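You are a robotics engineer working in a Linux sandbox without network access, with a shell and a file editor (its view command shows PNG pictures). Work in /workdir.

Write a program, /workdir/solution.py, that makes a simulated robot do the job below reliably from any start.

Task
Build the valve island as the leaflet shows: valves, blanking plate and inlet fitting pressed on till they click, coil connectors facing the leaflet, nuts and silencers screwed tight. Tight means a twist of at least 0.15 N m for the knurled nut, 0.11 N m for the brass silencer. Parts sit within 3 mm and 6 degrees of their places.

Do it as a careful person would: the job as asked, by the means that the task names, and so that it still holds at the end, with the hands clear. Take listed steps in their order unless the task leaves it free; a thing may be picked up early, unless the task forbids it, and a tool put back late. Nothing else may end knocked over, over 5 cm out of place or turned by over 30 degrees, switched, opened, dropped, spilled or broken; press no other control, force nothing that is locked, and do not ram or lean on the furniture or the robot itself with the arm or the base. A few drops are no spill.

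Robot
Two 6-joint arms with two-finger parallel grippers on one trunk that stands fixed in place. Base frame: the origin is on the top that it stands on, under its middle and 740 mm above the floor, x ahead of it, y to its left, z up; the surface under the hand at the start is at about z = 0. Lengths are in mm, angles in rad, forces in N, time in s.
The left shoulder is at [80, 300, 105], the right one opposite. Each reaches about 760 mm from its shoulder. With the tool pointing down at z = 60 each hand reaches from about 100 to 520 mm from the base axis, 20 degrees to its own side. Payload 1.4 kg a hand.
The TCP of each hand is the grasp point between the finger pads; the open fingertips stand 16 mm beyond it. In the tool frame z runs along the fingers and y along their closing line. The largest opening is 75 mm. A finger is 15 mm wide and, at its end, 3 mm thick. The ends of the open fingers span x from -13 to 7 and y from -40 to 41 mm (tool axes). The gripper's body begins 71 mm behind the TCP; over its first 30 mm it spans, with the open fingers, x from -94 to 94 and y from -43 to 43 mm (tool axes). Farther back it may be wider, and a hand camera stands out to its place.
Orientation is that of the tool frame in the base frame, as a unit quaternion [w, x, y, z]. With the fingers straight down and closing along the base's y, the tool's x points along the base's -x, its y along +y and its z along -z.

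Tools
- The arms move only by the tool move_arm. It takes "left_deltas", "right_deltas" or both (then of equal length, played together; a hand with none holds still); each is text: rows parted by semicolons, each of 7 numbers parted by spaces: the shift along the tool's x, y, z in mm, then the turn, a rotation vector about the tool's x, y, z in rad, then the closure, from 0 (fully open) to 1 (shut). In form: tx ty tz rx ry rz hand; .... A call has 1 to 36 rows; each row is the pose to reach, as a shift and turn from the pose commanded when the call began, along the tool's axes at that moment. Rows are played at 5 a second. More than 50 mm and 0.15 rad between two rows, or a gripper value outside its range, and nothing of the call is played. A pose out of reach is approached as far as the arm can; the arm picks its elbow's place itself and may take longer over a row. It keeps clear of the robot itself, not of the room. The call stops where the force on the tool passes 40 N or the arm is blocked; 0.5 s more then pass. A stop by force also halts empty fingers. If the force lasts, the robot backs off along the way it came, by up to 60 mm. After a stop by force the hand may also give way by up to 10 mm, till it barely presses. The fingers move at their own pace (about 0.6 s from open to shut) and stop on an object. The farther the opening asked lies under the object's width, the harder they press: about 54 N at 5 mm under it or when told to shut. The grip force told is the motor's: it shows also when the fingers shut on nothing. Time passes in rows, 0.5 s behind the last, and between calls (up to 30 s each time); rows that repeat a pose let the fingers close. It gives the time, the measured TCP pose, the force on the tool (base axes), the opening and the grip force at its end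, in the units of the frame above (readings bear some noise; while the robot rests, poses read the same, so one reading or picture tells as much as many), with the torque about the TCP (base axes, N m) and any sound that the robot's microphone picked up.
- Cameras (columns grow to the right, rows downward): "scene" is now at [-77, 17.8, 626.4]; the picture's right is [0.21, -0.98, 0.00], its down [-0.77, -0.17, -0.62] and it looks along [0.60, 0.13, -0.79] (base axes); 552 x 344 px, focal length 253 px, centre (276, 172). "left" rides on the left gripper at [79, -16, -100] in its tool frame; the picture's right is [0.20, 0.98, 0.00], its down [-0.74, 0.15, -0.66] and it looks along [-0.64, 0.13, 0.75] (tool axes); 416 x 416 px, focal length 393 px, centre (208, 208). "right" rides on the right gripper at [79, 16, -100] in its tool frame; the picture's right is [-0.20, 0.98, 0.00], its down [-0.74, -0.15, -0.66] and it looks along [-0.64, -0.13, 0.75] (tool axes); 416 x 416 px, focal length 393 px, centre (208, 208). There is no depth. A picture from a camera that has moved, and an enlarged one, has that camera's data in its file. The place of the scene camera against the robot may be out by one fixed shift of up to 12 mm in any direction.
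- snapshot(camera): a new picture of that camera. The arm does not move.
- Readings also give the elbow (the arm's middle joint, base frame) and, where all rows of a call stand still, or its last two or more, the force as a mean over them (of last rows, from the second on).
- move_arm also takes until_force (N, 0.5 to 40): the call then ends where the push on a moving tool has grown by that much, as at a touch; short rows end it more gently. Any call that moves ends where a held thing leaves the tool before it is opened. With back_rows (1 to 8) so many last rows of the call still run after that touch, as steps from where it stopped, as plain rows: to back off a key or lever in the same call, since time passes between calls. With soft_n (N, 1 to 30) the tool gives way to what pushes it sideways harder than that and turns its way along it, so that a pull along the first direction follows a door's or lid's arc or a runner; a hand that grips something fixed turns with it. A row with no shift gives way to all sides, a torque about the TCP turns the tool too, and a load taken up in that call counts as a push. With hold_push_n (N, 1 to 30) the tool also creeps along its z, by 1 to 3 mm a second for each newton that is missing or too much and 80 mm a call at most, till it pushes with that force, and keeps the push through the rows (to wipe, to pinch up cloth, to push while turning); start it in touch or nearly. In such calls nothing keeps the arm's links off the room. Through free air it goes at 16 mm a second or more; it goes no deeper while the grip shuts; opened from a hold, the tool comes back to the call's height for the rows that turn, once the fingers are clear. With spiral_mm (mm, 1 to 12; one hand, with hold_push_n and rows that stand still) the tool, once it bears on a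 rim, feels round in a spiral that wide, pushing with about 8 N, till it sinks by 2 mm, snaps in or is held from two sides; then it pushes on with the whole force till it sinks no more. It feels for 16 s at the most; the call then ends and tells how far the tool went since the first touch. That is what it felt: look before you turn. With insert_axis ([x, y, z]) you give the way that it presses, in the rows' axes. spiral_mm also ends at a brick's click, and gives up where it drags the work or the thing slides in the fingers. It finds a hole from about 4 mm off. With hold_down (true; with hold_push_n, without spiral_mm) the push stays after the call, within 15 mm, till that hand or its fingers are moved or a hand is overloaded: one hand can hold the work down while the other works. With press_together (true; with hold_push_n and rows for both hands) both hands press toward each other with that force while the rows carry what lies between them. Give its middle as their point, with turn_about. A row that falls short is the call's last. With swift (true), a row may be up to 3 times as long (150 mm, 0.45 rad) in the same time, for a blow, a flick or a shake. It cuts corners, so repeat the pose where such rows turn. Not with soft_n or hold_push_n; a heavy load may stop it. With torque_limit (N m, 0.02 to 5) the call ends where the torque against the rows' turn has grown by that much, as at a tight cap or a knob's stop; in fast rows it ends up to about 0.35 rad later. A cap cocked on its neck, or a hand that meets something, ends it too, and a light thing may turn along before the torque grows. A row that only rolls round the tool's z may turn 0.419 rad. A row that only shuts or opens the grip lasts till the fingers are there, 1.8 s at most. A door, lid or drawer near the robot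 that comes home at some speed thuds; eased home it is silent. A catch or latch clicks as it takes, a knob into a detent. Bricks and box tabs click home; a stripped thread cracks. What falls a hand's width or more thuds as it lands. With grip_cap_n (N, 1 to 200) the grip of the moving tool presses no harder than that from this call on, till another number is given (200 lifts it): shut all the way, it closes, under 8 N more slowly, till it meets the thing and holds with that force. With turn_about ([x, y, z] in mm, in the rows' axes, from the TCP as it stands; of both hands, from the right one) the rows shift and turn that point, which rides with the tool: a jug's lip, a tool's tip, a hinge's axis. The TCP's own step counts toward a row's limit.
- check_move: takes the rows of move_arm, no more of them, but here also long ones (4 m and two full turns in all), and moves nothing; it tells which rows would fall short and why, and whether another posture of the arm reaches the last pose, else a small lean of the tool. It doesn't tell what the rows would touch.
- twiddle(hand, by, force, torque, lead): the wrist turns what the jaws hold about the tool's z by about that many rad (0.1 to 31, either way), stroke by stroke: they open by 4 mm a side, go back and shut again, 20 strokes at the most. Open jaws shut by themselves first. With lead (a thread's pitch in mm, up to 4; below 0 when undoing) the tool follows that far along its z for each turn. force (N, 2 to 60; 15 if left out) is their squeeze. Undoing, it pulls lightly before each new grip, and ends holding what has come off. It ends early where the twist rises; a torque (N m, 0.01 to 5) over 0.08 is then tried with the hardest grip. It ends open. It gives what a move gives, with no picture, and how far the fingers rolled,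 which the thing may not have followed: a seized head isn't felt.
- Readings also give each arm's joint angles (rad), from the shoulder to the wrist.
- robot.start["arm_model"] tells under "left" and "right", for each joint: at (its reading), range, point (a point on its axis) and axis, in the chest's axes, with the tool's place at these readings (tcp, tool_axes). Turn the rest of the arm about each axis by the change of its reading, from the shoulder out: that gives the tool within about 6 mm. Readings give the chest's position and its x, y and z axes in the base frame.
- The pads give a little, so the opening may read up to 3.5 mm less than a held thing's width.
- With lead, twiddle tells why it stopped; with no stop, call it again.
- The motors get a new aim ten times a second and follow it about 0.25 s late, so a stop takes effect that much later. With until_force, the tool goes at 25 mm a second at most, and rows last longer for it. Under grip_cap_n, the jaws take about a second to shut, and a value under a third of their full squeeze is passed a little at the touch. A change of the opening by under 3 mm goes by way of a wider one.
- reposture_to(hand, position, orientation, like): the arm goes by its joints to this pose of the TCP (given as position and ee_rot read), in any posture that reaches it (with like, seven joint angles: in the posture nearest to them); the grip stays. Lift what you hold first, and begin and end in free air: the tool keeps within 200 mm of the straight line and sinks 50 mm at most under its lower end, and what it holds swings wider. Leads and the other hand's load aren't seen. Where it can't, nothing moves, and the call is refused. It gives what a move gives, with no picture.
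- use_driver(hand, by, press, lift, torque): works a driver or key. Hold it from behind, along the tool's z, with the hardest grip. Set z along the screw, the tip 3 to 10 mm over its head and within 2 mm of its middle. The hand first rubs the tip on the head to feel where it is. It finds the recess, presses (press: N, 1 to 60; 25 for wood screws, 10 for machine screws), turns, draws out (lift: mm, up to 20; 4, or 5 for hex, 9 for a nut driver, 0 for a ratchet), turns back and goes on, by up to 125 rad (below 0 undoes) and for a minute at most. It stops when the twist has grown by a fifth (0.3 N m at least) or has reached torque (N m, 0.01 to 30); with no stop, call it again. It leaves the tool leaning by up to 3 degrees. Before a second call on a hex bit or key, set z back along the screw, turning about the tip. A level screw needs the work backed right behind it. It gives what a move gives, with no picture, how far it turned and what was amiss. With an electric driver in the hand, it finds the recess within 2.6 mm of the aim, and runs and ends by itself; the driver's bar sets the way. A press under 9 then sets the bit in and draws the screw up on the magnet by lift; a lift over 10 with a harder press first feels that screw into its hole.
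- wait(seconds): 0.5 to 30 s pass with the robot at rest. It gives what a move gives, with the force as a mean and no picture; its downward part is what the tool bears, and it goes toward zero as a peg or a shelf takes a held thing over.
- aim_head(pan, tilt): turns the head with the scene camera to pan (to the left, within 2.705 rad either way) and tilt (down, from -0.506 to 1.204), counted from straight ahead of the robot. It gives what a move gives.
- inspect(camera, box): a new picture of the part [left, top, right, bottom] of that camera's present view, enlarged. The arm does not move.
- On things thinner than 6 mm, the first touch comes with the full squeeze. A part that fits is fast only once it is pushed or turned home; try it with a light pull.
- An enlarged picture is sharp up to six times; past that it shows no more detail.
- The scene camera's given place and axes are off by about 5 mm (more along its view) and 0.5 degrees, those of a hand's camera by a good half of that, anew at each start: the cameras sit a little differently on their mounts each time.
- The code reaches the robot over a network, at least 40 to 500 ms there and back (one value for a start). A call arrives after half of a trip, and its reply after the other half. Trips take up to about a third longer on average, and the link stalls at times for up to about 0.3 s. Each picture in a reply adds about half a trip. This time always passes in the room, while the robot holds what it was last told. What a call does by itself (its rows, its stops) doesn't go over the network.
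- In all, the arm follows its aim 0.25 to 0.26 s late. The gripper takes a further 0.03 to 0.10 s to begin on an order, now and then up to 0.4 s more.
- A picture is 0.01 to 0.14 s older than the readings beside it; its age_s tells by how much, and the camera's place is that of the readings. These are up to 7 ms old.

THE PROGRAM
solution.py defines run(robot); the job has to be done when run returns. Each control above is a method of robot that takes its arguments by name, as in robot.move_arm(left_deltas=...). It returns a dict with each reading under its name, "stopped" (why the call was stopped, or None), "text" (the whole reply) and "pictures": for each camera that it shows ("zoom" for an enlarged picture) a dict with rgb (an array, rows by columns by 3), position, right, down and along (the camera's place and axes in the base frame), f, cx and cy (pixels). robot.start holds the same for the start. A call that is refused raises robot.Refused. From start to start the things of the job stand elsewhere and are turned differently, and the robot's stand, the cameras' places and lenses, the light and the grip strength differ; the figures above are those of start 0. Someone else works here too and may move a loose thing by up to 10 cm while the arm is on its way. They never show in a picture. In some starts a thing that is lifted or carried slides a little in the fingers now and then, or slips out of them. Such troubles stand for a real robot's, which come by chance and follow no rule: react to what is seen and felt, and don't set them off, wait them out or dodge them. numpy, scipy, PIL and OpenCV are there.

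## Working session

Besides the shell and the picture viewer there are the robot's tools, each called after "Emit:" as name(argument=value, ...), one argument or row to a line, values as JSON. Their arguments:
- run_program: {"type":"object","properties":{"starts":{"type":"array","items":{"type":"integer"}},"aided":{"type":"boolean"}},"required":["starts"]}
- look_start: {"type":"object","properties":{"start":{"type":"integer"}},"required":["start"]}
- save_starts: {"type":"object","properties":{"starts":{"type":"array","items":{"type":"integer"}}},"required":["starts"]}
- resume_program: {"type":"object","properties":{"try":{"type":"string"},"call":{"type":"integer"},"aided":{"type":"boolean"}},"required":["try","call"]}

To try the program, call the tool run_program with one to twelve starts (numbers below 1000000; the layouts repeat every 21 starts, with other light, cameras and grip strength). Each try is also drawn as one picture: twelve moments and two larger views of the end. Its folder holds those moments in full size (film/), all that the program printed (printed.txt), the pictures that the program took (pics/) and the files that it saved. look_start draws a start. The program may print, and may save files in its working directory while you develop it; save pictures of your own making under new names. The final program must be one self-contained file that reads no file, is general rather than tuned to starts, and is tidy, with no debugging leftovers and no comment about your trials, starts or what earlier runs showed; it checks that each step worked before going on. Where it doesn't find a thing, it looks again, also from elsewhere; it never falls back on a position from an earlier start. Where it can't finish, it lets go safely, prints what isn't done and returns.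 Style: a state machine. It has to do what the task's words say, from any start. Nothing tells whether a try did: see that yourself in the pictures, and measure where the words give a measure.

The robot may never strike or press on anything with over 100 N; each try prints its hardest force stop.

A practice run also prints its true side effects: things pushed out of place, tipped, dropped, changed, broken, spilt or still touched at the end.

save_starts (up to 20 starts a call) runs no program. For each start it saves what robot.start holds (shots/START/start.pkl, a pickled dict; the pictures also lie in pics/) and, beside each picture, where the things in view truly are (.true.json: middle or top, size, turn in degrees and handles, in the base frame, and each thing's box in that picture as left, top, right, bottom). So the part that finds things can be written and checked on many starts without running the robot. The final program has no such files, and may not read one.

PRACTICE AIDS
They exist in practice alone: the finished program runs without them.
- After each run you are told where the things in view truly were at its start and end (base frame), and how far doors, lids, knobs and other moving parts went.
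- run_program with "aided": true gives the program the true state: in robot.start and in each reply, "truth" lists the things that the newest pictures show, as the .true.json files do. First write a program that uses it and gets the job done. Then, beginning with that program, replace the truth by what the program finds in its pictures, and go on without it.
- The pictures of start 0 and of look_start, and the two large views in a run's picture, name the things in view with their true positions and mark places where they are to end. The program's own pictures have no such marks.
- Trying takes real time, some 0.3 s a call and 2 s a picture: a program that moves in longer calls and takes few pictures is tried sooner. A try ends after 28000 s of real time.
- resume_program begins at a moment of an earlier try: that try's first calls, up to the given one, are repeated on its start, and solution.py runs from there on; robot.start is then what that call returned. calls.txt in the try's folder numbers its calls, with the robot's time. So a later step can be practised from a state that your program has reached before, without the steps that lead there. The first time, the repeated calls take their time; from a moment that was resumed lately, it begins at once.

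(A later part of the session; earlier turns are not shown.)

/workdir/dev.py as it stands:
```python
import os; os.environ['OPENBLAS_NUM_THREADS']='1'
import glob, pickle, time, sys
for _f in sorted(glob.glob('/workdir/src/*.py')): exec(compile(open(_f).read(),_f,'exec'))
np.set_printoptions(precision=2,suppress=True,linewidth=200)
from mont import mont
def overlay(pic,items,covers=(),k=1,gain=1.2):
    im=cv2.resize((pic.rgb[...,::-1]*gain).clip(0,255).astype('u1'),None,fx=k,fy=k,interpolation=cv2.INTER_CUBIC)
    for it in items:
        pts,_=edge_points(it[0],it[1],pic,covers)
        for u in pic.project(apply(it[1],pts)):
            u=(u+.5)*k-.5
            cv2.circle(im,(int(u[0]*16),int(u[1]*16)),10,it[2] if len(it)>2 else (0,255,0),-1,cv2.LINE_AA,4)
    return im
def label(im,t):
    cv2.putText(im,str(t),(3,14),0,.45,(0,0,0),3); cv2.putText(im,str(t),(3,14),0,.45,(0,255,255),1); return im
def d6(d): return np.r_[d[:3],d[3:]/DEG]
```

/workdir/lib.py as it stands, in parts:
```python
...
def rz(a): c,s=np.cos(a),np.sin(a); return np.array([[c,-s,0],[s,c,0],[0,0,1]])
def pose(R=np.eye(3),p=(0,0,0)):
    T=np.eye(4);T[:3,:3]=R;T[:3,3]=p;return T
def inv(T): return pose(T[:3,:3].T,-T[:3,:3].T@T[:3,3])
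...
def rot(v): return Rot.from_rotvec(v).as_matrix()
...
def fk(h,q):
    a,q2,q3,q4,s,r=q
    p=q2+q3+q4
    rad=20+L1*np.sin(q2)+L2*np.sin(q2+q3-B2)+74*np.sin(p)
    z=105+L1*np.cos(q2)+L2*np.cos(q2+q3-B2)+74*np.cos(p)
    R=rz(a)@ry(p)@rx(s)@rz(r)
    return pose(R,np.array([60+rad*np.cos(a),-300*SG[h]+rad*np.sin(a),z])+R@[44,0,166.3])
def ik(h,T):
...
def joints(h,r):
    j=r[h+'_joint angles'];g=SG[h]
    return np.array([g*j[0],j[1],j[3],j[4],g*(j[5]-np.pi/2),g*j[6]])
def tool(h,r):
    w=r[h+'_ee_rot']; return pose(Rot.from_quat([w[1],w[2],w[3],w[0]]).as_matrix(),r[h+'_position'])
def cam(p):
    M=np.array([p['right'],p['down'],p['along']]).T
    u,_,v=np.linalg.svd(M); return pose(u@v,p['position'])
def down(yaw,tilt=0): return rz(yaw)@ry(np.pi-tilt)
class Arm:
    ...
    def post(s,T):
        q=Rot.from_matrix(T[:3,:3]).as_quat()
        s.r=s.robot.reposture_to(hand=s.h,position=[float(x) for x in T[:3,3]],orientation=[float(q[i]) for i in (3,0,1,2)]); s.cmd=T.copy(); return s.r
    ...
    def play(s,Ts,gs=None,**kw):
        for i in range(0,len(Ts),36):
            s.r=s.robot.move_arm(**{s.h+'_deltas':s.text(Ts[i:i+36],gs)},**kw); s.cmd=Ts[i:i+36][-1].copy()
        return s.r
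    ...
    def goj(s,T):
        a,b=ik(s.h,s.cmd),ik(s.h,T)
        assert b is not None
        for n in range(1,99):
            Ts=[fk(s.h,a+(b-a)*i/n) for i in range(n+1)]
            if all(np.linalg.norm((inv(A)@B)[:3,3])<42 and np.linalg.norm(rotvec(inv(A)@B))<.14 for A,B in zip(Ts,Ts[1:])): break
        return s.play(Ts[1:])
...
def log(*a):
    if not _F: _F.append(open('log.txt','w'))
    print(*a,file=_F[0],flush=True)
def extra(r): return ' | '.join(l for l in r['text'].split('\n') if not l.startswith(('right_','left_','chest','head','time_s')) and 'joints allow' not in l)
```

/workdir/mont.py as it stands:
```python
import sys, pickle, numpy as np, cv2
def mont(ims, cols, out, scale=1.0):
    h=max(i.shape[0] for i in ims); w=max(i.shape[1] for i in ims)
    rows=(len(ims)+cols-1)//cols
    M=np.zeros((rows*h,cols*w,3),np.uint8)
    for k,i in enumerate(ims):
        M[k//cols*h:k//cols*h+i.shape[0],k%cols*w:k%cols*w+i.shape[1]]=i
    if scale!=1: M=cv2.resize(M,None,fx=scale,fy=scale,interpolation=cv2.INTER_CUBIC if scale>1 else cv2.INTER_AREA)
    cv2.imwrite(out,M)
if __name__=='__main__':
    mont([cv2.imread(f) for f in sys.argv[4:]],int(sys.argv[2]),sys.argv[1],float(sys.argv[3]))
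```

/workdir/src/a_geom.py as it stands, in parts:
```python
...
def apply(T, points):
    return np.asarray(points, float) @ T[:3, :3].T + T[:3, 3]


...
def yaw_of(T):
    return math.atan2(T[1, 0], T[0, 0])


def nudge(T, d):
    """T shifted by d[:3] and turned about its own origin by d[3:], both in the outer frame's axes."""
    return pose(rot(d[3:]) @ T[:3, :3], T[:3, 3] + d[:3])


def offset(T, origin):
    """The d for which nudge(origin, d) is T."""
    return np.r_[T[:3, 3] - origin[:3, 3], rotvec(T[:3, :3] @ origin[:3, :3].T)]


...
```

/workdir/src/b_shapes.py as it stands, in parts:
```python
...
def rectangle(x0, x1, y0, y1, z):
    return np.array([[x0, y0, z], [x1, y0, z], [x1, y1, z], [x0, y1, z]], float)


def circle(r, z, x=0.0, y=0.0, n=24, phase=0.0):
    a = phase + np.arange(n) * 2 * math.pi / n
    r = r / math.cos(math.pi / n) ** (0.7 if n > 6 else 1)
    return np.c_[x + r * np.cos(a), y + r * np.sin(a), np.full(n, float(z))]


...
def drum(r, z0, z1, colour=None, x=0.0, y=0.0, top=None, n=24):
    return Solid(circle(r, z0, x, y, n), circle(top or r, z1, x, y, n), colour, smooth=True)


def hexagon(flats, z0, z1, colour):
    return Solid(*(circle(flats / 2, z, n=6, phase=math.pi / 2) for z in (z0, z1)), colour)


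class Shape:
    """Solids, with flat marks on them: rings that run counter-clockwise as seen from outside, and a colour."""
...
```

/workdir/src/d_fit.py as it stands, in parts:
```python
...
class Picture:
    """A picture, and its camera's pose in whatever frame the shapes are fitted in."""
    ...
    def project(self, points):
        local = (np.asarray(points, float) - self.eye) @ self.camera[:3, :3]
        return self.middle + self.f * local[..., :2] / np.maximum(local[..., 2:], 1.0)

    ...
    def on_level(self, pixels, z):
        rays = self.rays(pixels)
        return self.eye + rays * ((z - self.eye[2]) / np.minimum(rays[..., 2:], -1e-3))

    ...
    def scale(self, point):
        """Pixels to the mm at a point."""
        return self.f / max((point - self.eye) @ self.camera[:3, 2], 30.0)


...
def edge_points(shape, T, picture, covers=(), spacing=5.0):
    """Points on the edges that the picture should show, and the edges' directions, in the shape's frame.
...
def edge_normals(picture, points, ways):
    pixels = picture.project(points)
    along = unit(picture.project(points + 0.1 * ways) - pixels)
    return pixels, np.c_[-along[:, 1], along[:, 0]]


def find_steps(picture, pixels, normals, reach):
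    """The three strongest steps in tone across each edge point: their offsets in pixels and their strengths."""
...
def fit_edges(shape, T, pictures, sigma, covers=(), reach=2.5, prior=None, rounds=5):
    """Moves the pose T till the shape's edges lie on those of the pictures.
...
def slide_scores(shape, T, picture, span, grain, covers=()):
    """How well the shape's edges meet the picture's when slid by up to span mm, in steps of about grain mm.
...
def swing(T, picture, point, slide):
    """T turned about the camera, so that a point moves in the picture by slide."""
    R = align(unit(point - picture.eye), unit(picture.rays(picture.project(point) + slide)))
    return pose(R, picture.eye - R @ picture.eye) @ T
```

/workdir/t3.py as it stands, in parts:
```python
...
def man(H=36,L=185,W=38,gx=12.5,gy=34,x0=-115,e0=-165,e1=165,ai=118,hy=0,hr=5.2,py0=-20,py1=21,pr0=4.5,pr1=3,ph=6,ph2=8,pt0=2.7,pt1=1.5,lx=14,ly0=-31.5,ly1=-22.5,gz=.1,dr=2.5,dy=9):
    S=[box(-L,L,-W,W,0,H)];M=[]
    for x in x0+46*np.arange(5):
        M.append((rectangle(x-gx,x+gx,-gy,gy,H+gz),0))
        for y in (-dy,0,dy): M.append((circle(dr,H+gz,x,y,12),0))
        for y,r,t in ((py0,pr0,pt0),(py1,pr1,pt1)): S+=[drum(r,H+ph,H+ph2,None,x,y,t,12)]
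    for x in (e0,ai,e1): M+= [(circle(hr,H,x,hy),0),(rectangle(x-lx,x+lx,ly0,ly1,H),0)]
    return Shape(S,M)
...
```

View /workdir/tmp/a.png

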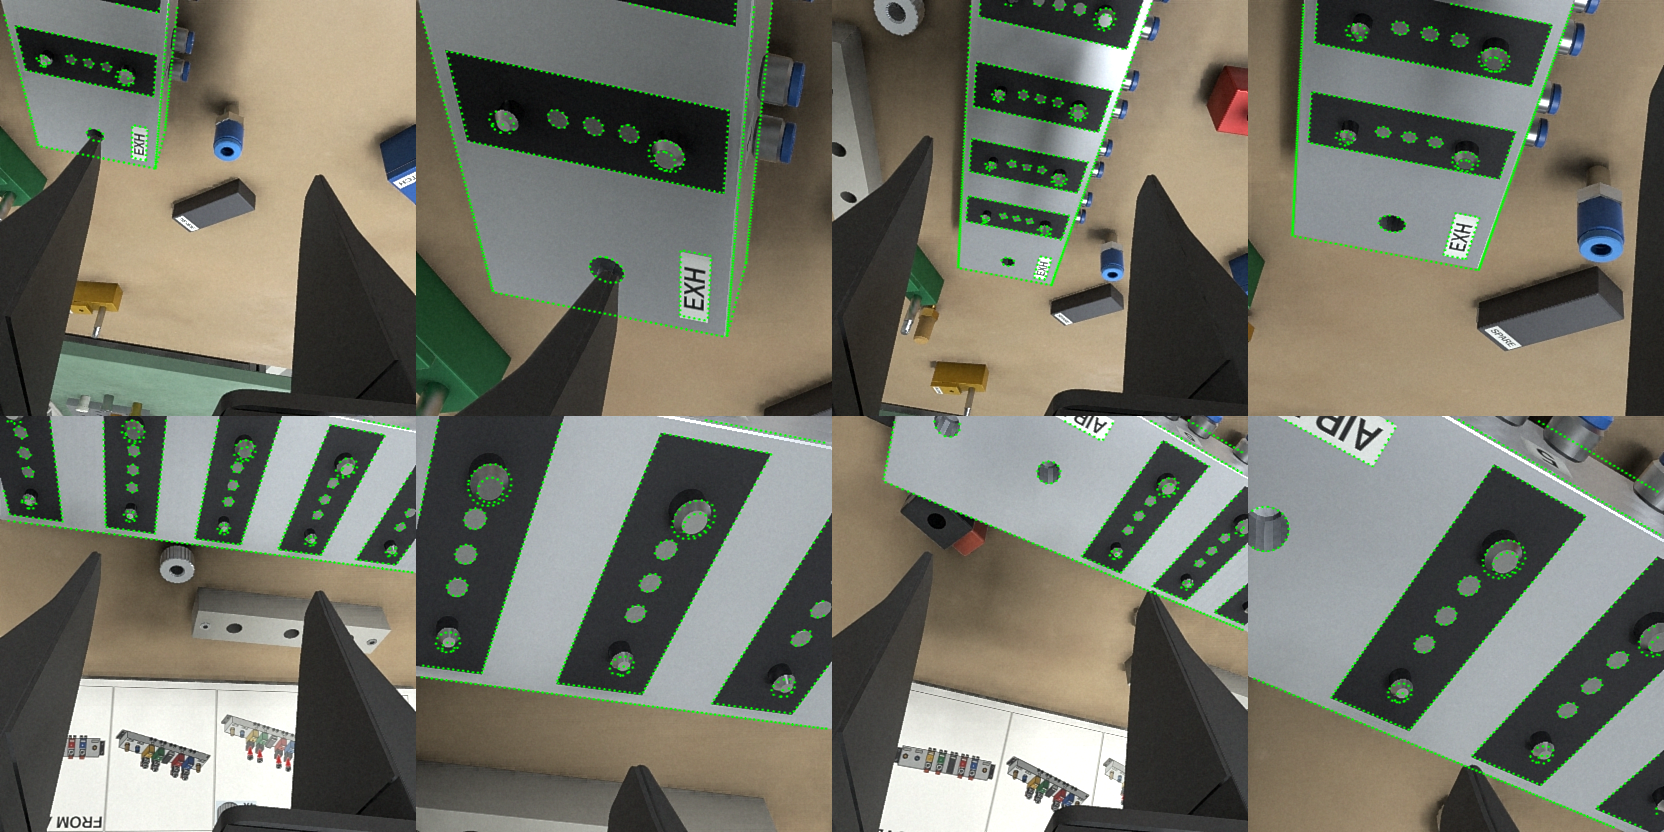

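```bash
cd /workdir; cat > calib.py <<'E'
from dev import *
import inspect
def calibrate(make,groups,free,start={},iters=8,reach=1.2,psig=1.0,verbose=True):
    """groups: list of [pictures, T, sigma, covers]; joint fit of poses and named dimensions"""
    th={k:v.default for k,v in inspect.signature(make).parameters.items()}; th.update(start); th0=dict(th)
    pri=[g[1].copy() for g in groups]; n=len(free)
    for it in range(iters):
        S=make(**th); Ss=[make(**{**th,k:th[k]+1e-6}) for k in free]
        N=np.zeros((n+6*len(groups),)*2); G=np.zeros(len(N))
        N[:n,:n]+=np.eye(n)/psig**2; G[:n]-=np.array([th[k]-th0[k] for k in free])/psig**2
        for gi,(pics,T,sig,cov) in enumerate(groups):
            sl=slice(n+6*gi,n+6*gi+6); K=np.diag(np.array(sig,float)**-2); N[sl,sl]+=K; G[sl]-=K@offset(T,pri[gi])
            for p in pics:
                pts,ways=edge_points(S,T,p,cov,3)
                if len(pts)<4: continue
                w=apply(T,pts); px,nm=edge_normals(p,w,ways@T[:3,:3].T); sc=p.scale(w.mean(0)); fine=max(.6,.1*sc)
                width=fine*max(reach*sc/2/fine,1)**max(0,1-it/(iters-3))
                pl,st=find_steps(p,px,nm,int(2.2*width+2)); m=np.clip((st-.02)/.06,0,1)*np.clip(st/.25,0,1)**.5/(1+(pl/width)**2/2)**2
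                k=m.argmax(1); miss=pl[np.arange(len(k)),k]; wt=m.max(1)/(1.5*width)**2
                J=np.zeros((len(pts),len(N)))
                for j,S2 in enumerate(Ss):
                    p2,_=edge_points(S2,T,p,cov,3)
                    if len(p2)==len(pts): J[:,j]=(((p.project(apply(T,p2))-px)*nm).sum(1)/1e-6).clip(-3*sc,3*sc)
                for j in range(6): J[:,n+6*gi+j]=((p.project(apply(nudge(T,np.eye(6)[j]*1e-6),pts))-px)*nm).sum(1)/1e-6
                N+=J.T@(J*wt[:,None]); G+=J.T@(wt*miss)
        d=np.linalg.solve(N,G)
        for j,k in enumerate(free): th[k]+=d[j]
        for gi,g in enumerate(groups): g[1]=nudge(g[1],d[n+6*gi:n+6*gi+6])
    sd=np.sqrt(np.diag(np.linalg.inv(N)))
    if verbose: print(' '.join('%s=%.2f(%.2f)'%(k,th[k],sd[j]) for j,k in enumerate(free)))
    return th
E
cat > t4.py <<'E'
from calib import *
import lib
from t3 import man
from scipy.optimize import least_squares
o=pickle.load(open('runs/008_start12/g.pkl','rb'))
res=pickle.load(open('tmp/manfits.pkl','rb'))
groups=[[[Picture(o[i][2]) for i in ids],T,[30,30,30,.1,.1,.1],()] for ids,T in res]
th=calibrate(man,groups,'H L W gx gy x0 e0 e1 ai hy hr py0 py1 pr0 pr1 ph ph2 pt0 pt1 lx ly0 ly1 gz dr dy'.split(),reach=2)
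T=groups[0][1]; print(T); T=pose(rz(yaw_of(T)),(*T[:2,3],0))
def resid(x):
    M=nudge(T,np.r_[x[6:8],0,0,0,x[8]]); out=[]
    for (ids,_),g in zip(res[1:],groups[1:]):
        r=o[ids[0]][1]; tool=lib.tool('left',r); q=lib.ik('left',tool)
        out.append(offset(M@inv(g[1])@tool,lib.fk('left',q+x[:6])@pose(rot(x[12:15]),x[9:12]))/[1,1,1,.005,.005,.005])
    return np.r_[np.concatenate(out),x[:6]/.05,x[6:8]/5,x[8]/.01,x[9:12]/3,x[12:15]/.005]
s=least_squares(resid,np.zeros(15)); x=s.x; print(x[:6]/DEG,x[6:]); print(s.fun[:30].reshape(-1,6))
def truepic(i):
    r=o[i][1]; tool=lib.tool('left',r); q=lib.joints('left',r); p=Picture(o[i][2])
    p.camera=lib.fk('left',q+x[:6])@pose(rot(x[12:15]),x[9:12])@inv(lib.fk('left',q))@p.camera; return p
def valve(w=13,l=35,h=28,h2=31,w2=12.8,y2=1,l2=35,sy=21,r=4.5,z1=56,r2=4,z2=65,r3=3,z3=66,lx=11,ly0=-33,ly1=-24,by=-9,br=3,bz=1):
    return Shape([box(-w,w,-l,l,0,h),box(-w2,w2,-l2,y2,h,h2),drum(r,h,z1,y=sy),drum(r2,z1,z2,y=sy),drum(r2,z2,z3,y=sy,top=r3),drum(br,h2,h2+bz,y=by)],[(rectangle(-lx,lx,ly0,ly1,h2),0)])
def plate(w=13,l=35,h=16,lx=11,ly0=-33,ly1=-24): return Shape([box(-w,w,-l,l,0,h)],[(rectangle(-lx,lx,ly0,ly1,h),0)])
def coil(w=12,y0=-22,y1=10,h=28,cw=9,y2=22,c0=4,c1=24,hy=-6,hr=5): return Shape([box(-w,w,y0,y1,0,h),box(-cw,cw,y1,y2,c0,c1)],[(circle(hr,h,0,hy),0)])
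def nut(r=11.3,h=16,hr=5.2): return Shape([drum(r,0,h)],[(circle(hr,h),0)])
def sil(r0=4.8,z0=9,fl=18,z1=16,r1=8,z2=40,r2=7.8,r3=5.5,z3=43): return Shape([drum(r0,0,z0),hexagon(fl,z0,z1,0),drum(r1,z1,z2,top=r2),drum(r2,z2,z3,top=r3)])
def fit(r0=5,z0=12,fl=17,z1=18,r1=9,z2=35,r2=8.3,z3=37,z4=40,hr=4): return Shape([drum(r0,0,z0),hexagon(fl,z0,z1,0),drum(r1,z1,z2),drum(r2,z3,z4)],[(circle(hr,z4),0)])
ims=[]
for make,ids in ((valve,[6,(5,6),45]),(plate,[9,15,47,(12,9),(18,9)]),(coil,[43,38,(36,43),25]),(nut,[20,31,39]),(sil,[32,40]),(fit,[8,14,46])):
    S=make(); gs=[]
    for i in ids:
        i,j=i if isinstance(i,tuple) else (i,i)
        p=truepic(i); t=o[j][0]; T0=pose(rz(t['yaw']*DEG),(*t['centre'][:2],0))
        sc,sl=slide_scores(S,T0,p,8,.5); k=np.unravel_index(sc.argmax(),sc.shape)
        c=apply(T0,S.centre); T1=T0.copy(); T1[:3,3]=swing(T0,p,c,sl[k])[:3,3]
        gs.append([[p],T1,[2,2,2,.008,.008,.03],()])
    fixed={'valve':['z3'],'plate':[],'coil':[],'nut':[],'sil':[],'fit':[]}[make.__name__]
    th=calibrate(make,gs,[k for k in inspect.signature(make).parameters if k not in fixed],iters=14,reach=2.5,psig=1.5)
    ims+=[overlay(g[0][0],[(make(**th),g[1])]) for g in gs[:2]]
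mont(ims,4,'tmp/a.png')
E
python3 t4.py
```

```text
H=33.77(0.13) L=184.71(0.05) W=37.77(0.01) gx=12.48(0.01) gy=34.03(0.02) x0=-115.12(0.05) e0=-165.57(0.07) e1=165.01(0.06) ai=117.92(0.05) hy=0.06(0.03) hr=5.24(0.02) py0=-20.08(0.02) py1=19.99(0.02) pr0=3.97(0.02) pr1=2.76(0.02) ph=4.88(0.04) ph2=7.24(0.04) pt0=2.72(0.02) pt1=1.53(0.02) lx=14.12(0.03) ly0=-31.49(0.03) ly1=-22.40(0.02) gz=0.27(0.03) dr=2.50(0.01) dy=9.01(0.02)
[[ -0.709   0.706   0.001 420.219]
 [ -0.706  -0.709   0.001 219.013]
 [  0.001   0.      1.      2.776]
 [  0.      0.      0.      1.   ]]
[-0.536 -0.598  1.864 -7.653  0.011  1.451] [21.294 -1.909 -0.004  0.382 -0.411  1.386  0.001  0.     0.   ]
[[-0.266 -0.264 -0.318 -0.842 -0.482 -1.036]
 [-0.011  0.615 -0.777  0.711 -0.186 -0.399]
 [-0.01   0.817  0.033  0.723  0.178  0.805]
 [-0.196 -1.011 -0.066 -0.468  0.066 -0.382]
 [-0.369 -0.08   0.83  -0.465 -0.258  0.828]]
w=13.98(0.10) l=34.05(0.16) h=29.23(0.54) h2=29.88(0.54) w2=14.07(0.10) y2=1.32(0.17) l2=34.11(0.16) sy=20.15(0.12) r=4.12(0.04) z1=55.89(0.52) r2=3.55(0.12) z2=65.12(0.58) r3=2.96(0.98) lx=11.86(0.16) ly0=-31.85(0.16) ly1=-23.87(0.17) by=-8.78(0.19) br=1.84(0.10) bz=1.01(0.14)
w=12.41(0.06) l=34.74(0.21) h=17.04(0.08) lx=12.41(0.07) ly0=-34.75(0.22) ly1=-23.36(0.35)
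w=11.32(0.09) y0=-21.28(0.65) y1=8.86(0.65) h=26.35(0.19) cw=9.95(0.13) y2=21.98(0.68) c0=4.18(0.31) c1=24.05(0.29) hy=-5.30(0.65) hr=5.21(0.09)
r=11.15(0.10) h=15.46(1.05) hr=4.72(0.07)
r0=6.08(0.21) z0=9.70(0.61) fl=16.63(0.23) z1=16.01(0.55) r1=8.00(0.13) z2=39.53(0.62) r2=8.52(0.16) r3=5.67(0.75) z3=42.88(0.99)
r0=5.94(0.20) z0=12.28(0.41) fl=14.61(0.28) z1=16.46(0.43) r1=8.08(0.07) z2=35.76(0.43) r2=7.58(0.08) z3=36.22(0.43) z4=39.55(0.43) hr=3.46(0.06)
```

View /workdir/tmp/a.png

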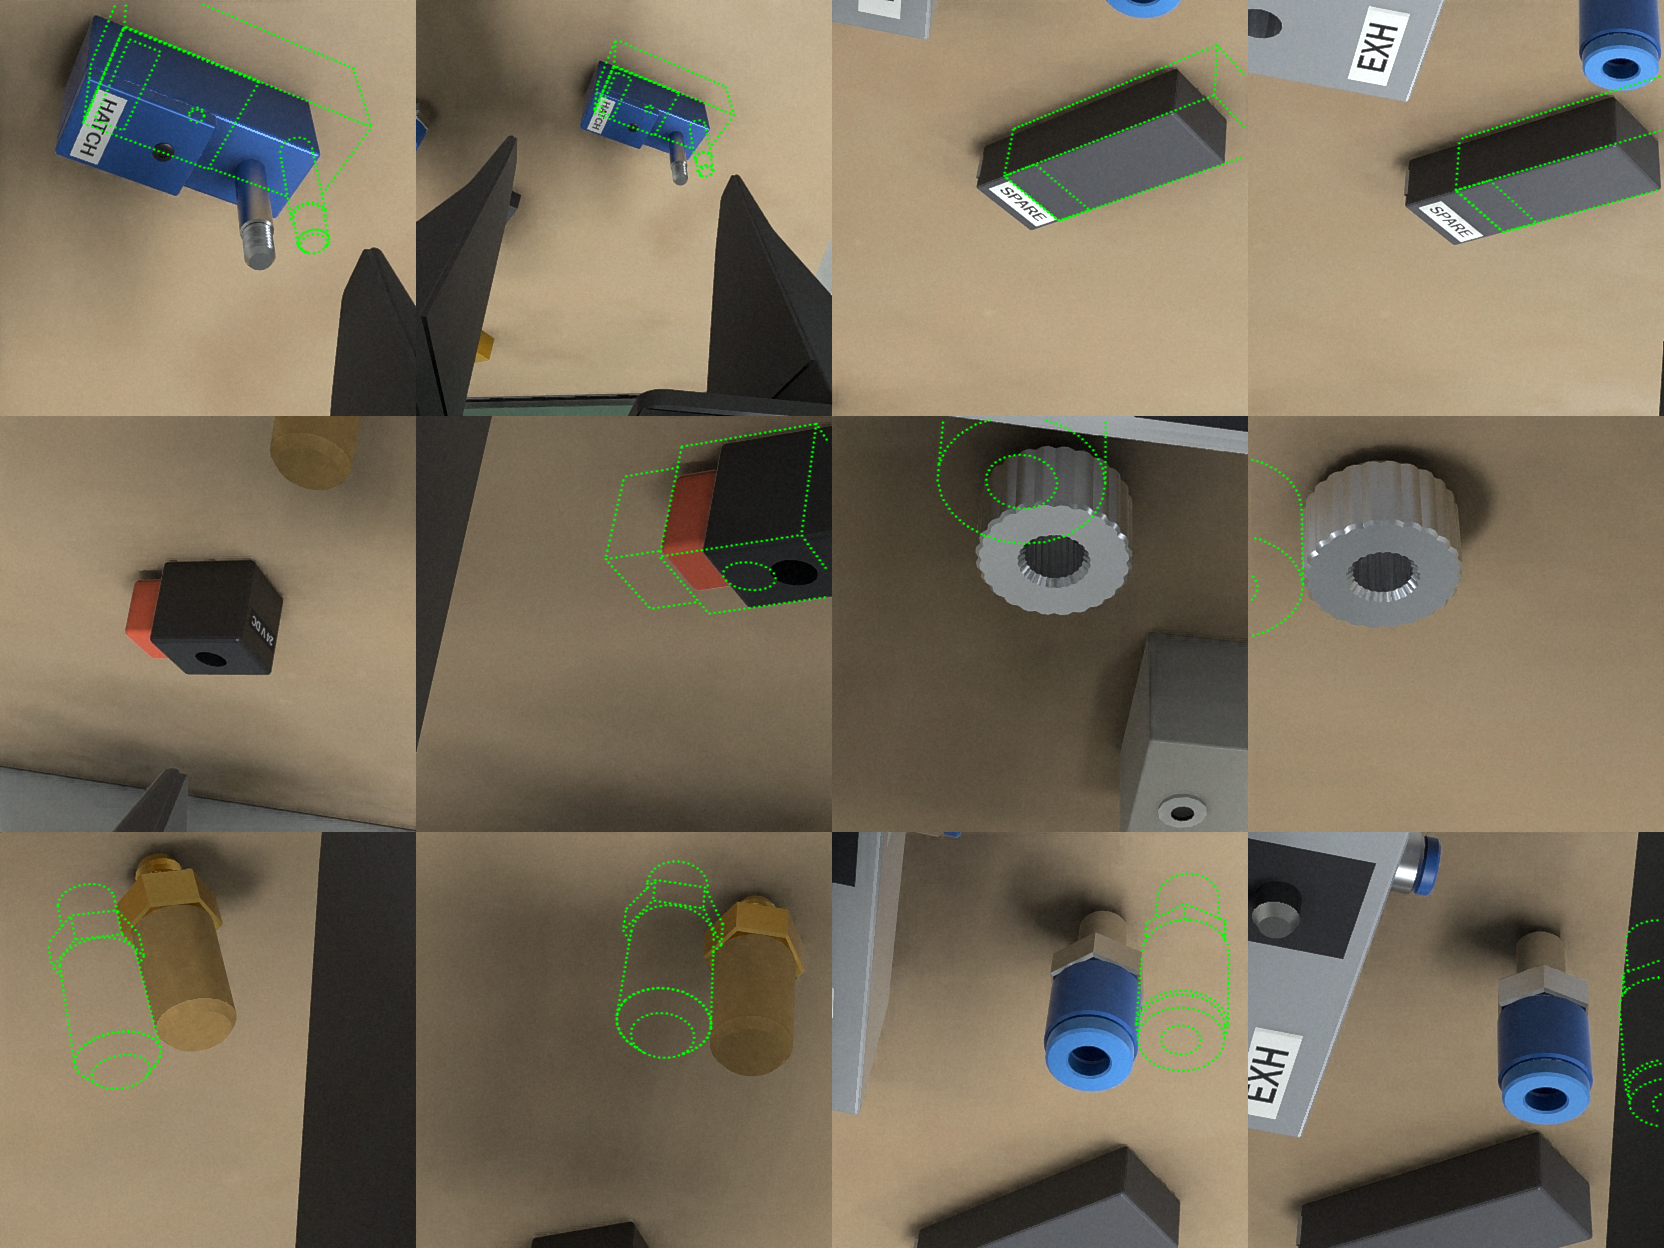

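```bash
cd /workdir; python3 - <<'E'
s=open('t4.py').read()
s=s.replace("M=nudge(T,np.r_[x[6:8],0,0,0,x[8]])","M=nudge(T,np.r_[x[6:9],0,0,0])").replace("x[6:8]/5,x[8]/.01","x[6:9]/25")
s=s.replace("p.camera=lib.fk(","p.camera=pose(None,-x[6:9])@lib.fk(")
s=s.replace("h=28,h2=31,w2=12.8,y2=1,l2=35,sy=21","h=28,h2=31,w2=12.8,y2=1,l2=35,sy=20").replace("slide_scores(S,T0,p,8,.5)","slide_scores(S,T0,p,10,.8)")
open('t4.py','w').write(s)
E
python3 t4.py
```

```text
H=33.77(0.13) L=184.71(0.05) W=37.77(0.01) gx=12.48(0.01) gy=34.03(0.02) x0=-115.12(0.05) e0=-165.57(0.07) e1=165.01(0.06) ai=117.92(0.05) hy=0.06(0.03) hr=5.24(0.02) py0=-20.08(0.02) py1=19.99(0.02) pr0=3.97(0.02) pr1=2.76(0.02) ph=4.88(0.04) ph2=7.24(0.04) pt0=2.72(0.02) pt1=1.53(0.02) lx=14.12(0.03) ly0=-31.49(0.03) ly1=-22.40(0.02) gz=0.27(0.03) dr=2.50(0.01) dy=9.01(0.02)
[[ -0.709   0.706   0.001 420.219]
 [ -0.706  -0.709   0.001 219.013]
 [  0.001   0.      1.      2.776]
 [  0.      0.      0.      1.   ]]
[-0.549 -0.092 -2.175 -4.178 -0.006  1.225] [22.332 -2.597 16.581  0.086 -0.78  -0.454  0.001  0.001  0.   ]
[[-0.352 -0.515 -0.105 -0.709 -0.312 -1.018]
 [ 0.175  0.2   -0.475  0.814 -0.083 -0.383]
 [ 0.675  0.809  0.321  0.735  0.281  0.806]
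 [-0.037 -0.683 -0.033 -0.438  0.148 -0.376]
 [-0.497  0.193  0.266 -0.4   -0.012  0.825]]
w=11.79(0.06) l=34.46(0.14) h=27.99(0.22) h2=33.11(0.23) w2=12.29(0.07) y2=1.18(0.10) l2=34.50(0.14) sy=19.44(0.12) r=3.05(0.04) z1=55.63(0.29) r2=3.36(0.09) z2=68.76(0.39) r3=3.00(1.50) lx=10.60(0.11) ly0=-30.72(0.14) ly1=-22.71(0.12) by=-8.38(0.11) br=2.69(0.05) bz=0.63(0.11)
w=12.46(0.04) l=34.08(0.10) h=17.14(0.07) lx=12.46(0.07) ly0=-34.14(0.12) ly1=-23.37(0.09)
w=11.52(0.07) y0=-21.24(0.62) y1=9.75(0.64) h=27.78(0.15) cw=8.34(0.06) y2=21.50(0.65) c0=2.20(0.14) c1=23.61(0.14) hy=-5.19(0.63) hr=4.57(0.06)
r=11.09(0.05) h=14.49(0.09) hr=4.12(0.03)
r0=4.19(0.11) z0=8.99(0.16) fl=18.00(0.09) z1=16.75(0.18) r1=8.33(0.05) z2=39.97(0.25) r2=7.88(0.04) r3=6.41(0.05) z3=41.98(0.25)
r0=4.77(0.06) z0=11.81(0.22) fl=17.02(0.11) z1=14.49(0.14) r1=8.70(0.04) z2=35.10(0.20) r2=8.10(0.04) z3=36.19(0.20) z4=39.17(0.20) hr=3.77(0.03)
```

View /workdir/tmp/a.png

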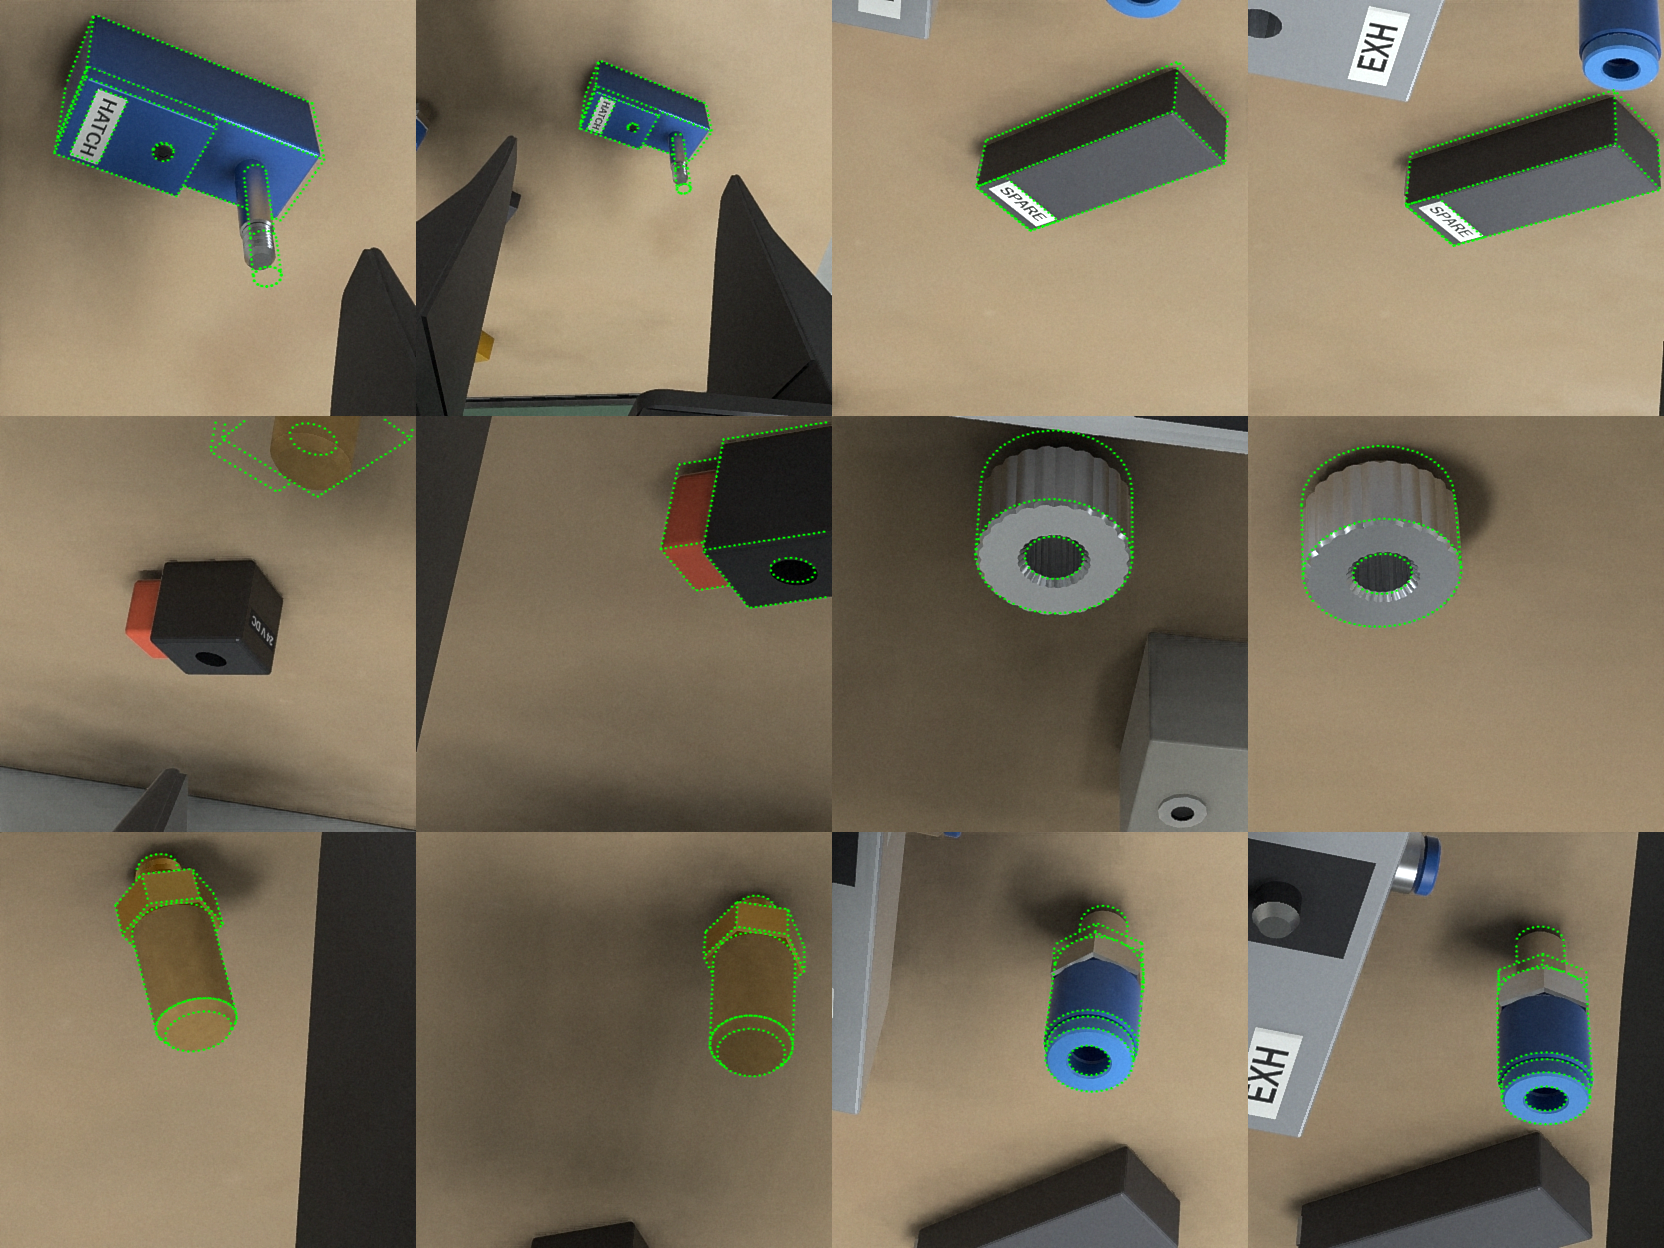

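```bash
cd /workdir
cat > solution.py <<'E'
import sys; sys.path.insert(0,'/workdir')
from lib import *
def run(robot):
    left=robot.start['left_position'][1]>400
    h='left' if left else 'right'
    M=pose(rz(np.radians(-135)),(421,219,0)) if left else pose(rz(np.radians(-45)),(365,-175,0))
    A=Arm(robot,h); out=[]; rng=np.random.default_rng(1)
    A.post(pose(down(1.1),(190,560,140)) if left else pose(down(0),(390,-295,135)))
    if not left: A.goj(pose(down(-1.1),(190,-560,140)))
    p=robot.snapshot(camera='scene')['pictures']['scene']; c=inv(cam(p))@M[:,3]; u,v=p['cx']+p['f']*c[0]/c[2], p['cy']+p['f']*c[1]/c[2]
    sc=robot.inspect(camera='scene',box=[int(u-90),int(v-62),int(u+90),int(v+50)])['pictures']['zoom']
    def safe(T):
        P=(inv(M)@T@np.array([[0,45,16,1],[0,-45,16,1],[-100,60,-55,1],[-100,-60,-55,1],[100,0,-110,1],[-44,0,-240,1]]).T)
        return P[2].min()>90 and P[1].max()<170
    while len(out)<45:
        P=(M@[rng.uniform(-200,200),rng.uniform(-120,60),rng.uniform(105,190),1])[:3]
        T=pose(rot(np.r_[rng.normal(0,.3,2),0])@down(rng.uniform(-3.14,3.14)),P)
        q=ik(h,T)
        if q is None or q[2]<.5 or q[2]>2.3: continue
        C=inv(M)@T; e=(C@[79,0,-100,1])[:3]; d=C[:3,:3]@[-.45,0,.85]; hit=e+d*(34-e[2])/d[2]
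        if abs(hit[1])>15 or abs(hit[0])>130 or d[2]>-.5: continue
        q0=ik(h,A.cmd)
        if not all(safe(fk(h,q0+(q-q0)*t)) for t in np.linspace(.1,1,10)): continue
        A.goj(T); r0=A.r; A.play([T])
        out.append((T,r0,A.r,robot.snapshot(camera=h)['pictures'][h])); log(extra(r0))
    pickle.dump((h,M,sc,out),open('g.pkl','wb'))
E
```

```text
(no output)
```

Emit:
run_program(
  starts=[12,33,2,23],
)

```text
start 12: the program ran to its end; ended at 175 s after 138 calls; force stops 0; side effects: none; picture: runs/009_start12/film.png
truly, at the start (base frame, mm): solenoid coil middle [189.0, 86.0, 14.0], turned -86.0 degrees; solenoid coil middle [243.0, 239.0, 14.0], turned 96.0 degrees; solenoid coil middle [351.0, 70.0, 14.0], turned -71.0 degrees; solenoid coil middle [365.0, -156.0, 14.0], turned 155.0 degrees; blue valve middle [379.0, 493.0, 33.0], turned 15.0 degrees; knurled nut middle [120.0, -30.0, 8.0], turned -1.0 degrees; red valve middle [332.0, 321.0, 33.0], turned -131.0 degrees; knurled nut middle [479.0, 166.0, 8.0], turned -68.0 degrees; green valve middle [651.0, 332.0, 33.0], turned -19.0 degrees; knurled nut middle [155.0, -70.0, 8.0], turned 25.0 degrees; yellow valve middle [780.0, 536.0, 33.0], turned 60.0 degrees; knurled nut middle [252.0, 28.0, 8.0], turned -178.0 degrees; brass silencer middle [699.0, 397.0, 22.0], turned -70.0 degrees; brass silencer middle [303.0, -30.0, 22.0], turned -172.0 degrees; blue inlet fitting middle [472.0, 387.0, 20.0], turned 91.0 degrees; blanking plate middle [538.0, 460.0, 8.0], turned 92.0 degrees
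truly, at the end (base frame, mm): solenoid coil middle [189.0, 86.0, 14.0], turned -86.0 degrees; solenoid coil middle [243.0, 239.0, 14.0], turned 96.0 degrees; solenoid coil middle [351.0, 70.0, 14.0], turned -71.0 degrees; solenoid coil middle [365.0, -156.0, 14.0], turned 155.0 degrees; blue valve middle [379.0, 493.0, 33.0], turned 15.0 degrees; knurled nut middle [120.0, -30.0, 8.0], turned -1.0 degrees; red valve middle [332.0, 321.0, 33.0], turned -131.0 degrees; knurled nut middle [479.0, 166.0, 8.0], turned -68.0 degrees; green valve middle [651.0, 332.0, 33.0], turned -19.0 degrees; knurled nut middle [155.0, -70.0, 8.0], turned 25.0 degrees; yellow valve middle [780.0, 536.0, 33.0], turned 60.0 degrees; knurled nut middle [252.0, 28.0, 8.0], turned -178.0 degrees; brass silencer middle [699.0, 397.0, 22.0], turned -70.0 degrees; brass silencer middle [303.0, -30.0, 22.0], turned -172.0 degrees; blue inlet fitting middle [472.0, 387.0, 20.0], turned 91.0 degrees; blanking plate middle [538.0, 460.0, 8.0], turned 92.0 degrees

start 33: the program ran to its end; ended at 215 s after 138 calls; force stops 0; side effects: none; picture: runs/009_start33/film.png
truly, at the start (base frame, mm): solenoid coil middle [189.0, 86.0, 14.0], turned -86.0 degrees; solenoid coil middle [243.0, 239.0, 14.0], turned 96.0 degrees; solenoid coil middle [351.0, 70.0, 14.0], turned -71.0 degrees; solenoid coil middle [365.0, -156.0, 14.0], turned 155.0 degrees; blue valve middle [379.0, 493.0, 33.0], turned 15.0 degrees; knurled nut middle [120.0, -30.0, 8.0], turned -1.0 degrees; red valve middle [332.0, 321.0, 33.0], turned -131.0 degrees; knurled nut middle [479.0, 166.0, 8.0], turned -68.0 degrees; green valve middle [651.0, 332.0, 33.0], turned -19.0 degrees; knurled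 nut middle [155.0, -70.0, 8.0], turned 25.0 degrees; yellow valve middle [780.0, 536.0, 33.0], turned 60.0 degrees; knurled nut middle [252.0, 28.0, 8.0], turned -178.0 degrees; brass silencer middle [699.0, 397.0, 22.0], turned -70.0 degrees; brass silencer middle [303.0, -30.0, 22.0], turned -172.0 degrees; blue inlet fitting middle [472.0, 387.0, 20.0], turned 91.0 degrees; blanking plate middle [538.0, 460.0, 8.0], turned 92.0 degrees
truly, at the end (base frame, mm): solenoid coil middle [189.0, 86.0, 14.0], turned -86.0 degrees; solenoid coil middle [243.0, 239.0, 14.0], turned 96.0 degrees; solenoid coil middle [351.0, 70.0, 14.0], turned -71.0 degrees; solenoid coil middle [365.0, -156.0, 14.0], turned 155.0 degrees; blue valve middle [379.0, 493.0, 33.0], turned 15.0 degrees; knurled nut middle [120.0, -30.0, 8.0], turned -1.0 degrees; red valve middle [332.0, 321.0, 33.0], turned -131.0 degrees; knurled nut middle [479.0, 166.0, 8.0], turned -68.0 degrees; green valve middle [651.0, 332.0, 33.0], turned -19.0 degrees; knurled nut middle [155.0, -70.0, 8.0], turned 25.0 degrees; yellow valve middle [780.0, 536.0, 33.0], turned 60.0 degrees; knurled nut middle [252.0, 28.0, 8.0], turned -178.0 degrees; brass silencer middle [303.0, -30.0, 22.0], turned -172.0 degrees; blue inlet fitting middle [472.0, 387.0, 20.0], turned 91.0 degrees; blanking plate middle [538.0, 460.0, 8.0], turned 92.0 degrees; leaflet middle [703.0, 36.0, 133.0], turned -131.0 degrees

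start 2: the program ran to its end; ended at 234 s after 139 calls; force stops 0; side effects: none; picture: runs/009_start2/film.png
truly, at the start (base frame, mm): solenoid coil middle [497.0, -218.0, 14.0], turned 74.0 degrees; solenoid coil middle [454.0, -338.0, 14.0], turned -53.0 degrees; solenoid coil middle [580.0, -369.0, 14.0], turned 90.0 degrees; solenoid coil middle [551.0, -157.0, 14.0], turned -170.0 degrees; blue valve middle [326.0, 214.0, 33.0], turned -71.0 degrees; red valve middle [199.0, -127.0, 33.0], turned 70.0 degrees; knurled nut middle [274.0, -280.0, 8.0], turned 128.0 degrees; green valve middle [249.0, 123.0, 33.0], turned 152.0 degrees; yellow valve middle [175.0, 8.0, 33.0], turned 123.0 degrees; knurled nut middle [556.0, -502.0, 8.0], turned 42.0 degrees; brass silencer middle [208.0, -209.0, 22.0], turned -41.0 degrees; brass silencer middle [391.0, -81.0, 22.0], turned -156.0 degrees; blue inlet fitting middle [496.0, -71.0, 20.0], turned 44.0 degrees; blanking plate middle [179.0, 193.0, 8.0], turned 130.0 degrees; leaflet middle [601.0, 73.0, 133.0], turned -42.0 degrees
truly, at the end (base frame, mm): solenoid coil middle [497.0, -218.0, 14.0], turned 74.0 degrees; solenoid coil middle [454.0, -338.0, 14.0], turned -53.0 degrees; solenoid coil middle [580.0, -369.0, 14.0], turned 90.0 degrees; solenoid coil middle [551.0, -157.0, 14.0], turned -170.0 degrees; blue valve middle [326.0, 214.0, 33.0], turned -71.0 degrees; knurled nut middle [331.0, -62.0, 8.0], turned -52.0 degrees; red valve middle [199.0, -127.0, 33.0], turned 70.0 degrees; knurled nut middle [274.0, -280.0, 8.0], turned 128.0 degrees; green valve middle [249.0, 123.0, 33.0], turned 152.0 degrees; knurled nut middle [446.0, -177.0, 8.0], turned 106.0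 degrees; yellow valve middle [175.0, 8.0, 33.0], turned 123.0 degrees; knurled nut middle [556.0, -502.0, 8.0], turned 42.0 degrees; brass silencer middle [208.0, -209.0, 22.0], turned -41.0 degrees; brass silencer middle [391.0, -81.0, 22.0], turned -156.0 degrees; blue inlet fitting middle [496.0, -71.0, 20.0], turned 44.0 degrees; blanking plate middle [179.0, 193.0, 8.0], turned 130.0 degrees

start 23: the program ran to its end; ended at 210 s after 139 calls; force stops 0; side effects: none; picture: runs/009_start23/film.png
truly, at the start (base frame, mm): solenoid coil middle [497.0, -218.0, 14.0], turned 74.0 degrees; solenoid coil middle [454.0, -338.0, 14.0], turned -53.0 degrees; solenoid coil middle [580.0, -369.0, 14.0], turned 90.0 degrees; solenoid coil middle [551.0, -157.0, 14.0], turned -170.0 degrees; blue valve middle [326.0, 214.0, 33.0], turned -71.0 degrees; red valve middle [199.0, -127.0, 33.0], turned 70.0 degrees; knurled nut middle [274.0, -280.0, 8.0], turned 128.0 degrees; green valve middle [249.0, 123.0, 33.0], turned 152.0 degrees; yellow valve middle [175.0, 8.0, 33.0], turned 123.0 degrees; knurled nut middle [556.0, -502.0, 8.0], turned 42.0 degrees; brass silencer middle [208.0, -209.0, 22.0], turned -41.0 degrees; brass silencer middle [391.0, -81.0, 22.0], turned -156.0 degrees; blue inlet fitting middle [496.0, -71.0, 20.0], turned 44.0 degrees; blanking plate middle [179.0, 193.0, 8.0], turned 130.0 degrees; leaflet middle [601.0, 73.0, 133.0], turned -42.0 degrees
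truly, at the end (base frame, mm): solenoid coil middle [497.0, -218.0, 14.0], turned 74.0 degrees; solenoid coil middle [454.0, -338.0, 14.0], turned -53.0 degrees; solenoid coil middle [580.0, -369.0, 14.0], turned 90.0 degrees; solenoid coil middle [551.0, -157.0, 14.0], turned -170.0 degrees; blue valve middle [326.0, 214.0, 33.0], turned -71.0 degrees; knurled nut middle [331.0, -62.0, 8.0], turned -52.0 degrees; red valve middle [199.0, -127.0, 33.0], turned 70.0 degrees; knurled nut middle [274.0, -280.0, 8.0], turned 128.0 degrees; green valve middle [249.0, 123.0, 33.0], turned 152.0 degrees; knurled nut middle [446.0, -177.0, 8.0], turned 106.0 degrees; yellow valve middle [175.0, 8.0, 33.0], turned 123.0 degrees; knurled nut middle [556.0, -502.0, 8.0], turned 42.0 degrees; brass silencer middle [208.0, -209.0, 22.0], turned -41.0 degrees; brass silencer middle [391.0, -81.0, 22.0], turned -156.0 degrees; blue inlet fitting middle [496.0, -71.0, 20.0], turned 44.0 degrees; blanking plate middle [179.0, 193.0, 8.0], turned 130.0 degrees
```

```bash
cd /workdir; cat runs/009*/log.txt | sort | uniq -c | cut -c1-200; cat > t5.py <<'E'
from dev import *
import lib
from t3 import man
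S=man(H=34,L=184.8,W=37.8,py1=20,pr0=4,pr1=2.75,ph=5,ph2=7.2,gz=.3,lx=14.1,hr=5.25)
for d in sorted(glob.glob('runs/009*')):
    h,M,sc,o=pickle.load(open(d+'/g.pkl','rb'))
    p=Picture(sc); s,sl=slide_scores(S,M,p,25,2); M[:2,3]=swing(M,p,M[:3,3],sl[np.unravel_index(s.argmax(),s.shape)])[:2,3]
    f=fit_edges(S,M,[p],[20,20,.1,.001,.001,.1],reach=12,rounds=8); M=f.T; print(d,f.support,M[:3,3],yaw_of(M)/DEG)
    rec=[];E=np.eye(4)
    for T,r0,r,pd in o:
        p=Picture(pd); best=[]; c=p.on_level(p.middle-[0,80],34)
        for a in (-6,-3,0,3,6):
            T1=pose(rz(a*DEG),c-rz(a*DEG)@c)@E@M
            s,sl=slide_scores(S,T1,p,20 if rec else 30,2); j=np.unravel_index(s.argmax(),s.shape)
            best.append((s.max(),swing(T1,p,c,sl[j])))
        f=max((fit_edges(S,b[1],[p],[30,30,30,.1,.1,.1],reach=8,rounds=8) for b in sorted(best,key=lambda b:-b[0])[:3]),key=lambda f:f.support)
        if f.support>.7: E=f.T@inv(M)
        rec.append((T,r0,r,p.camera,M@inv(f.T)@p.camera,f.support))
    print(np.array([x[-1] for x in rec]).round(1))
    pickle.dump((h,rec),open(d+'/rec.pkl','wb'))
E
python3 t5.py
```

```text
    180 
runs/009_start12 0.9309701492537313 [422.511 219.927   0.048] -135.04752380689052
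[0.8 1.  0.9 1.  0.7 0.8 0.9 0.6 0.8 0.8 0.8 0.5 0.7 0.5 0.7 0.8 0.7 0.8 0.7 0.8 0.7 0.8 0.8 0.5 0.6 0.5 1.  0.8 1.  0.9 0.9 0.7 1.  1.  0.9 0.9 0.9 0.8 0.9 0.9 0.9 1.  0.9 0.8 0.8]
runs/009_start2 0.9475465313028765 [ 343.909 -154.437   -0.031] -45.09151494866482
[0.6 0.9 1.  1.  1.  0.9 0.9 0.9 1.  0.7 0.7 1.  0.9 1.  0.9 0.7 1.  0.8 0.9 1.  1.  1.  0.8 0.9 0.9 0.8 0.8 0.9 1.  0.8 1.  0.9 0.9 1.  0.9 0.9 0.9 0.9 0.8 0.7 0.9 0.9 0.9 0.7 0.8]
runs/009_start23 0.8866906474820144 [ 341.771 -153.578   -0.066] -45.232517595657335
[0.6 0.9 0.9 1.  1.  0.9 0.9 0.8 0.9 0.7 0.8 0.9 0.8 0.9 1.  0.7 1.  0.8 0.9 1.  1.  0.9 0.8 0.9 0.8 0.8 0.8 0.9 0.9 0.8 1.  0.8 0.9 0.9 0.9 0.9 0.9 0.9 0.9 0.7 0.9 0.9 0.9 0.7 0.8]
runs/009_start33 0.694078947368421 [416.705 238.02    0.041] -134.87128040339005
[0.6 0.5 0.9 0.9 0.7 0.5 0.5 0.6 0.4 0.8 0.8 0.5 0.8 0.5 0.7 0.8 0.8 0.8 0.7 0.8 0.7 0.8 0.8 0.5 0.5 0.5 0.9 0.5 1.  0.9 0.9 0.7 1.  1.  1.  0.9 0.9 0.9 0.6 0.9 0.7 0.5 0.9 0.8 0.9]
```

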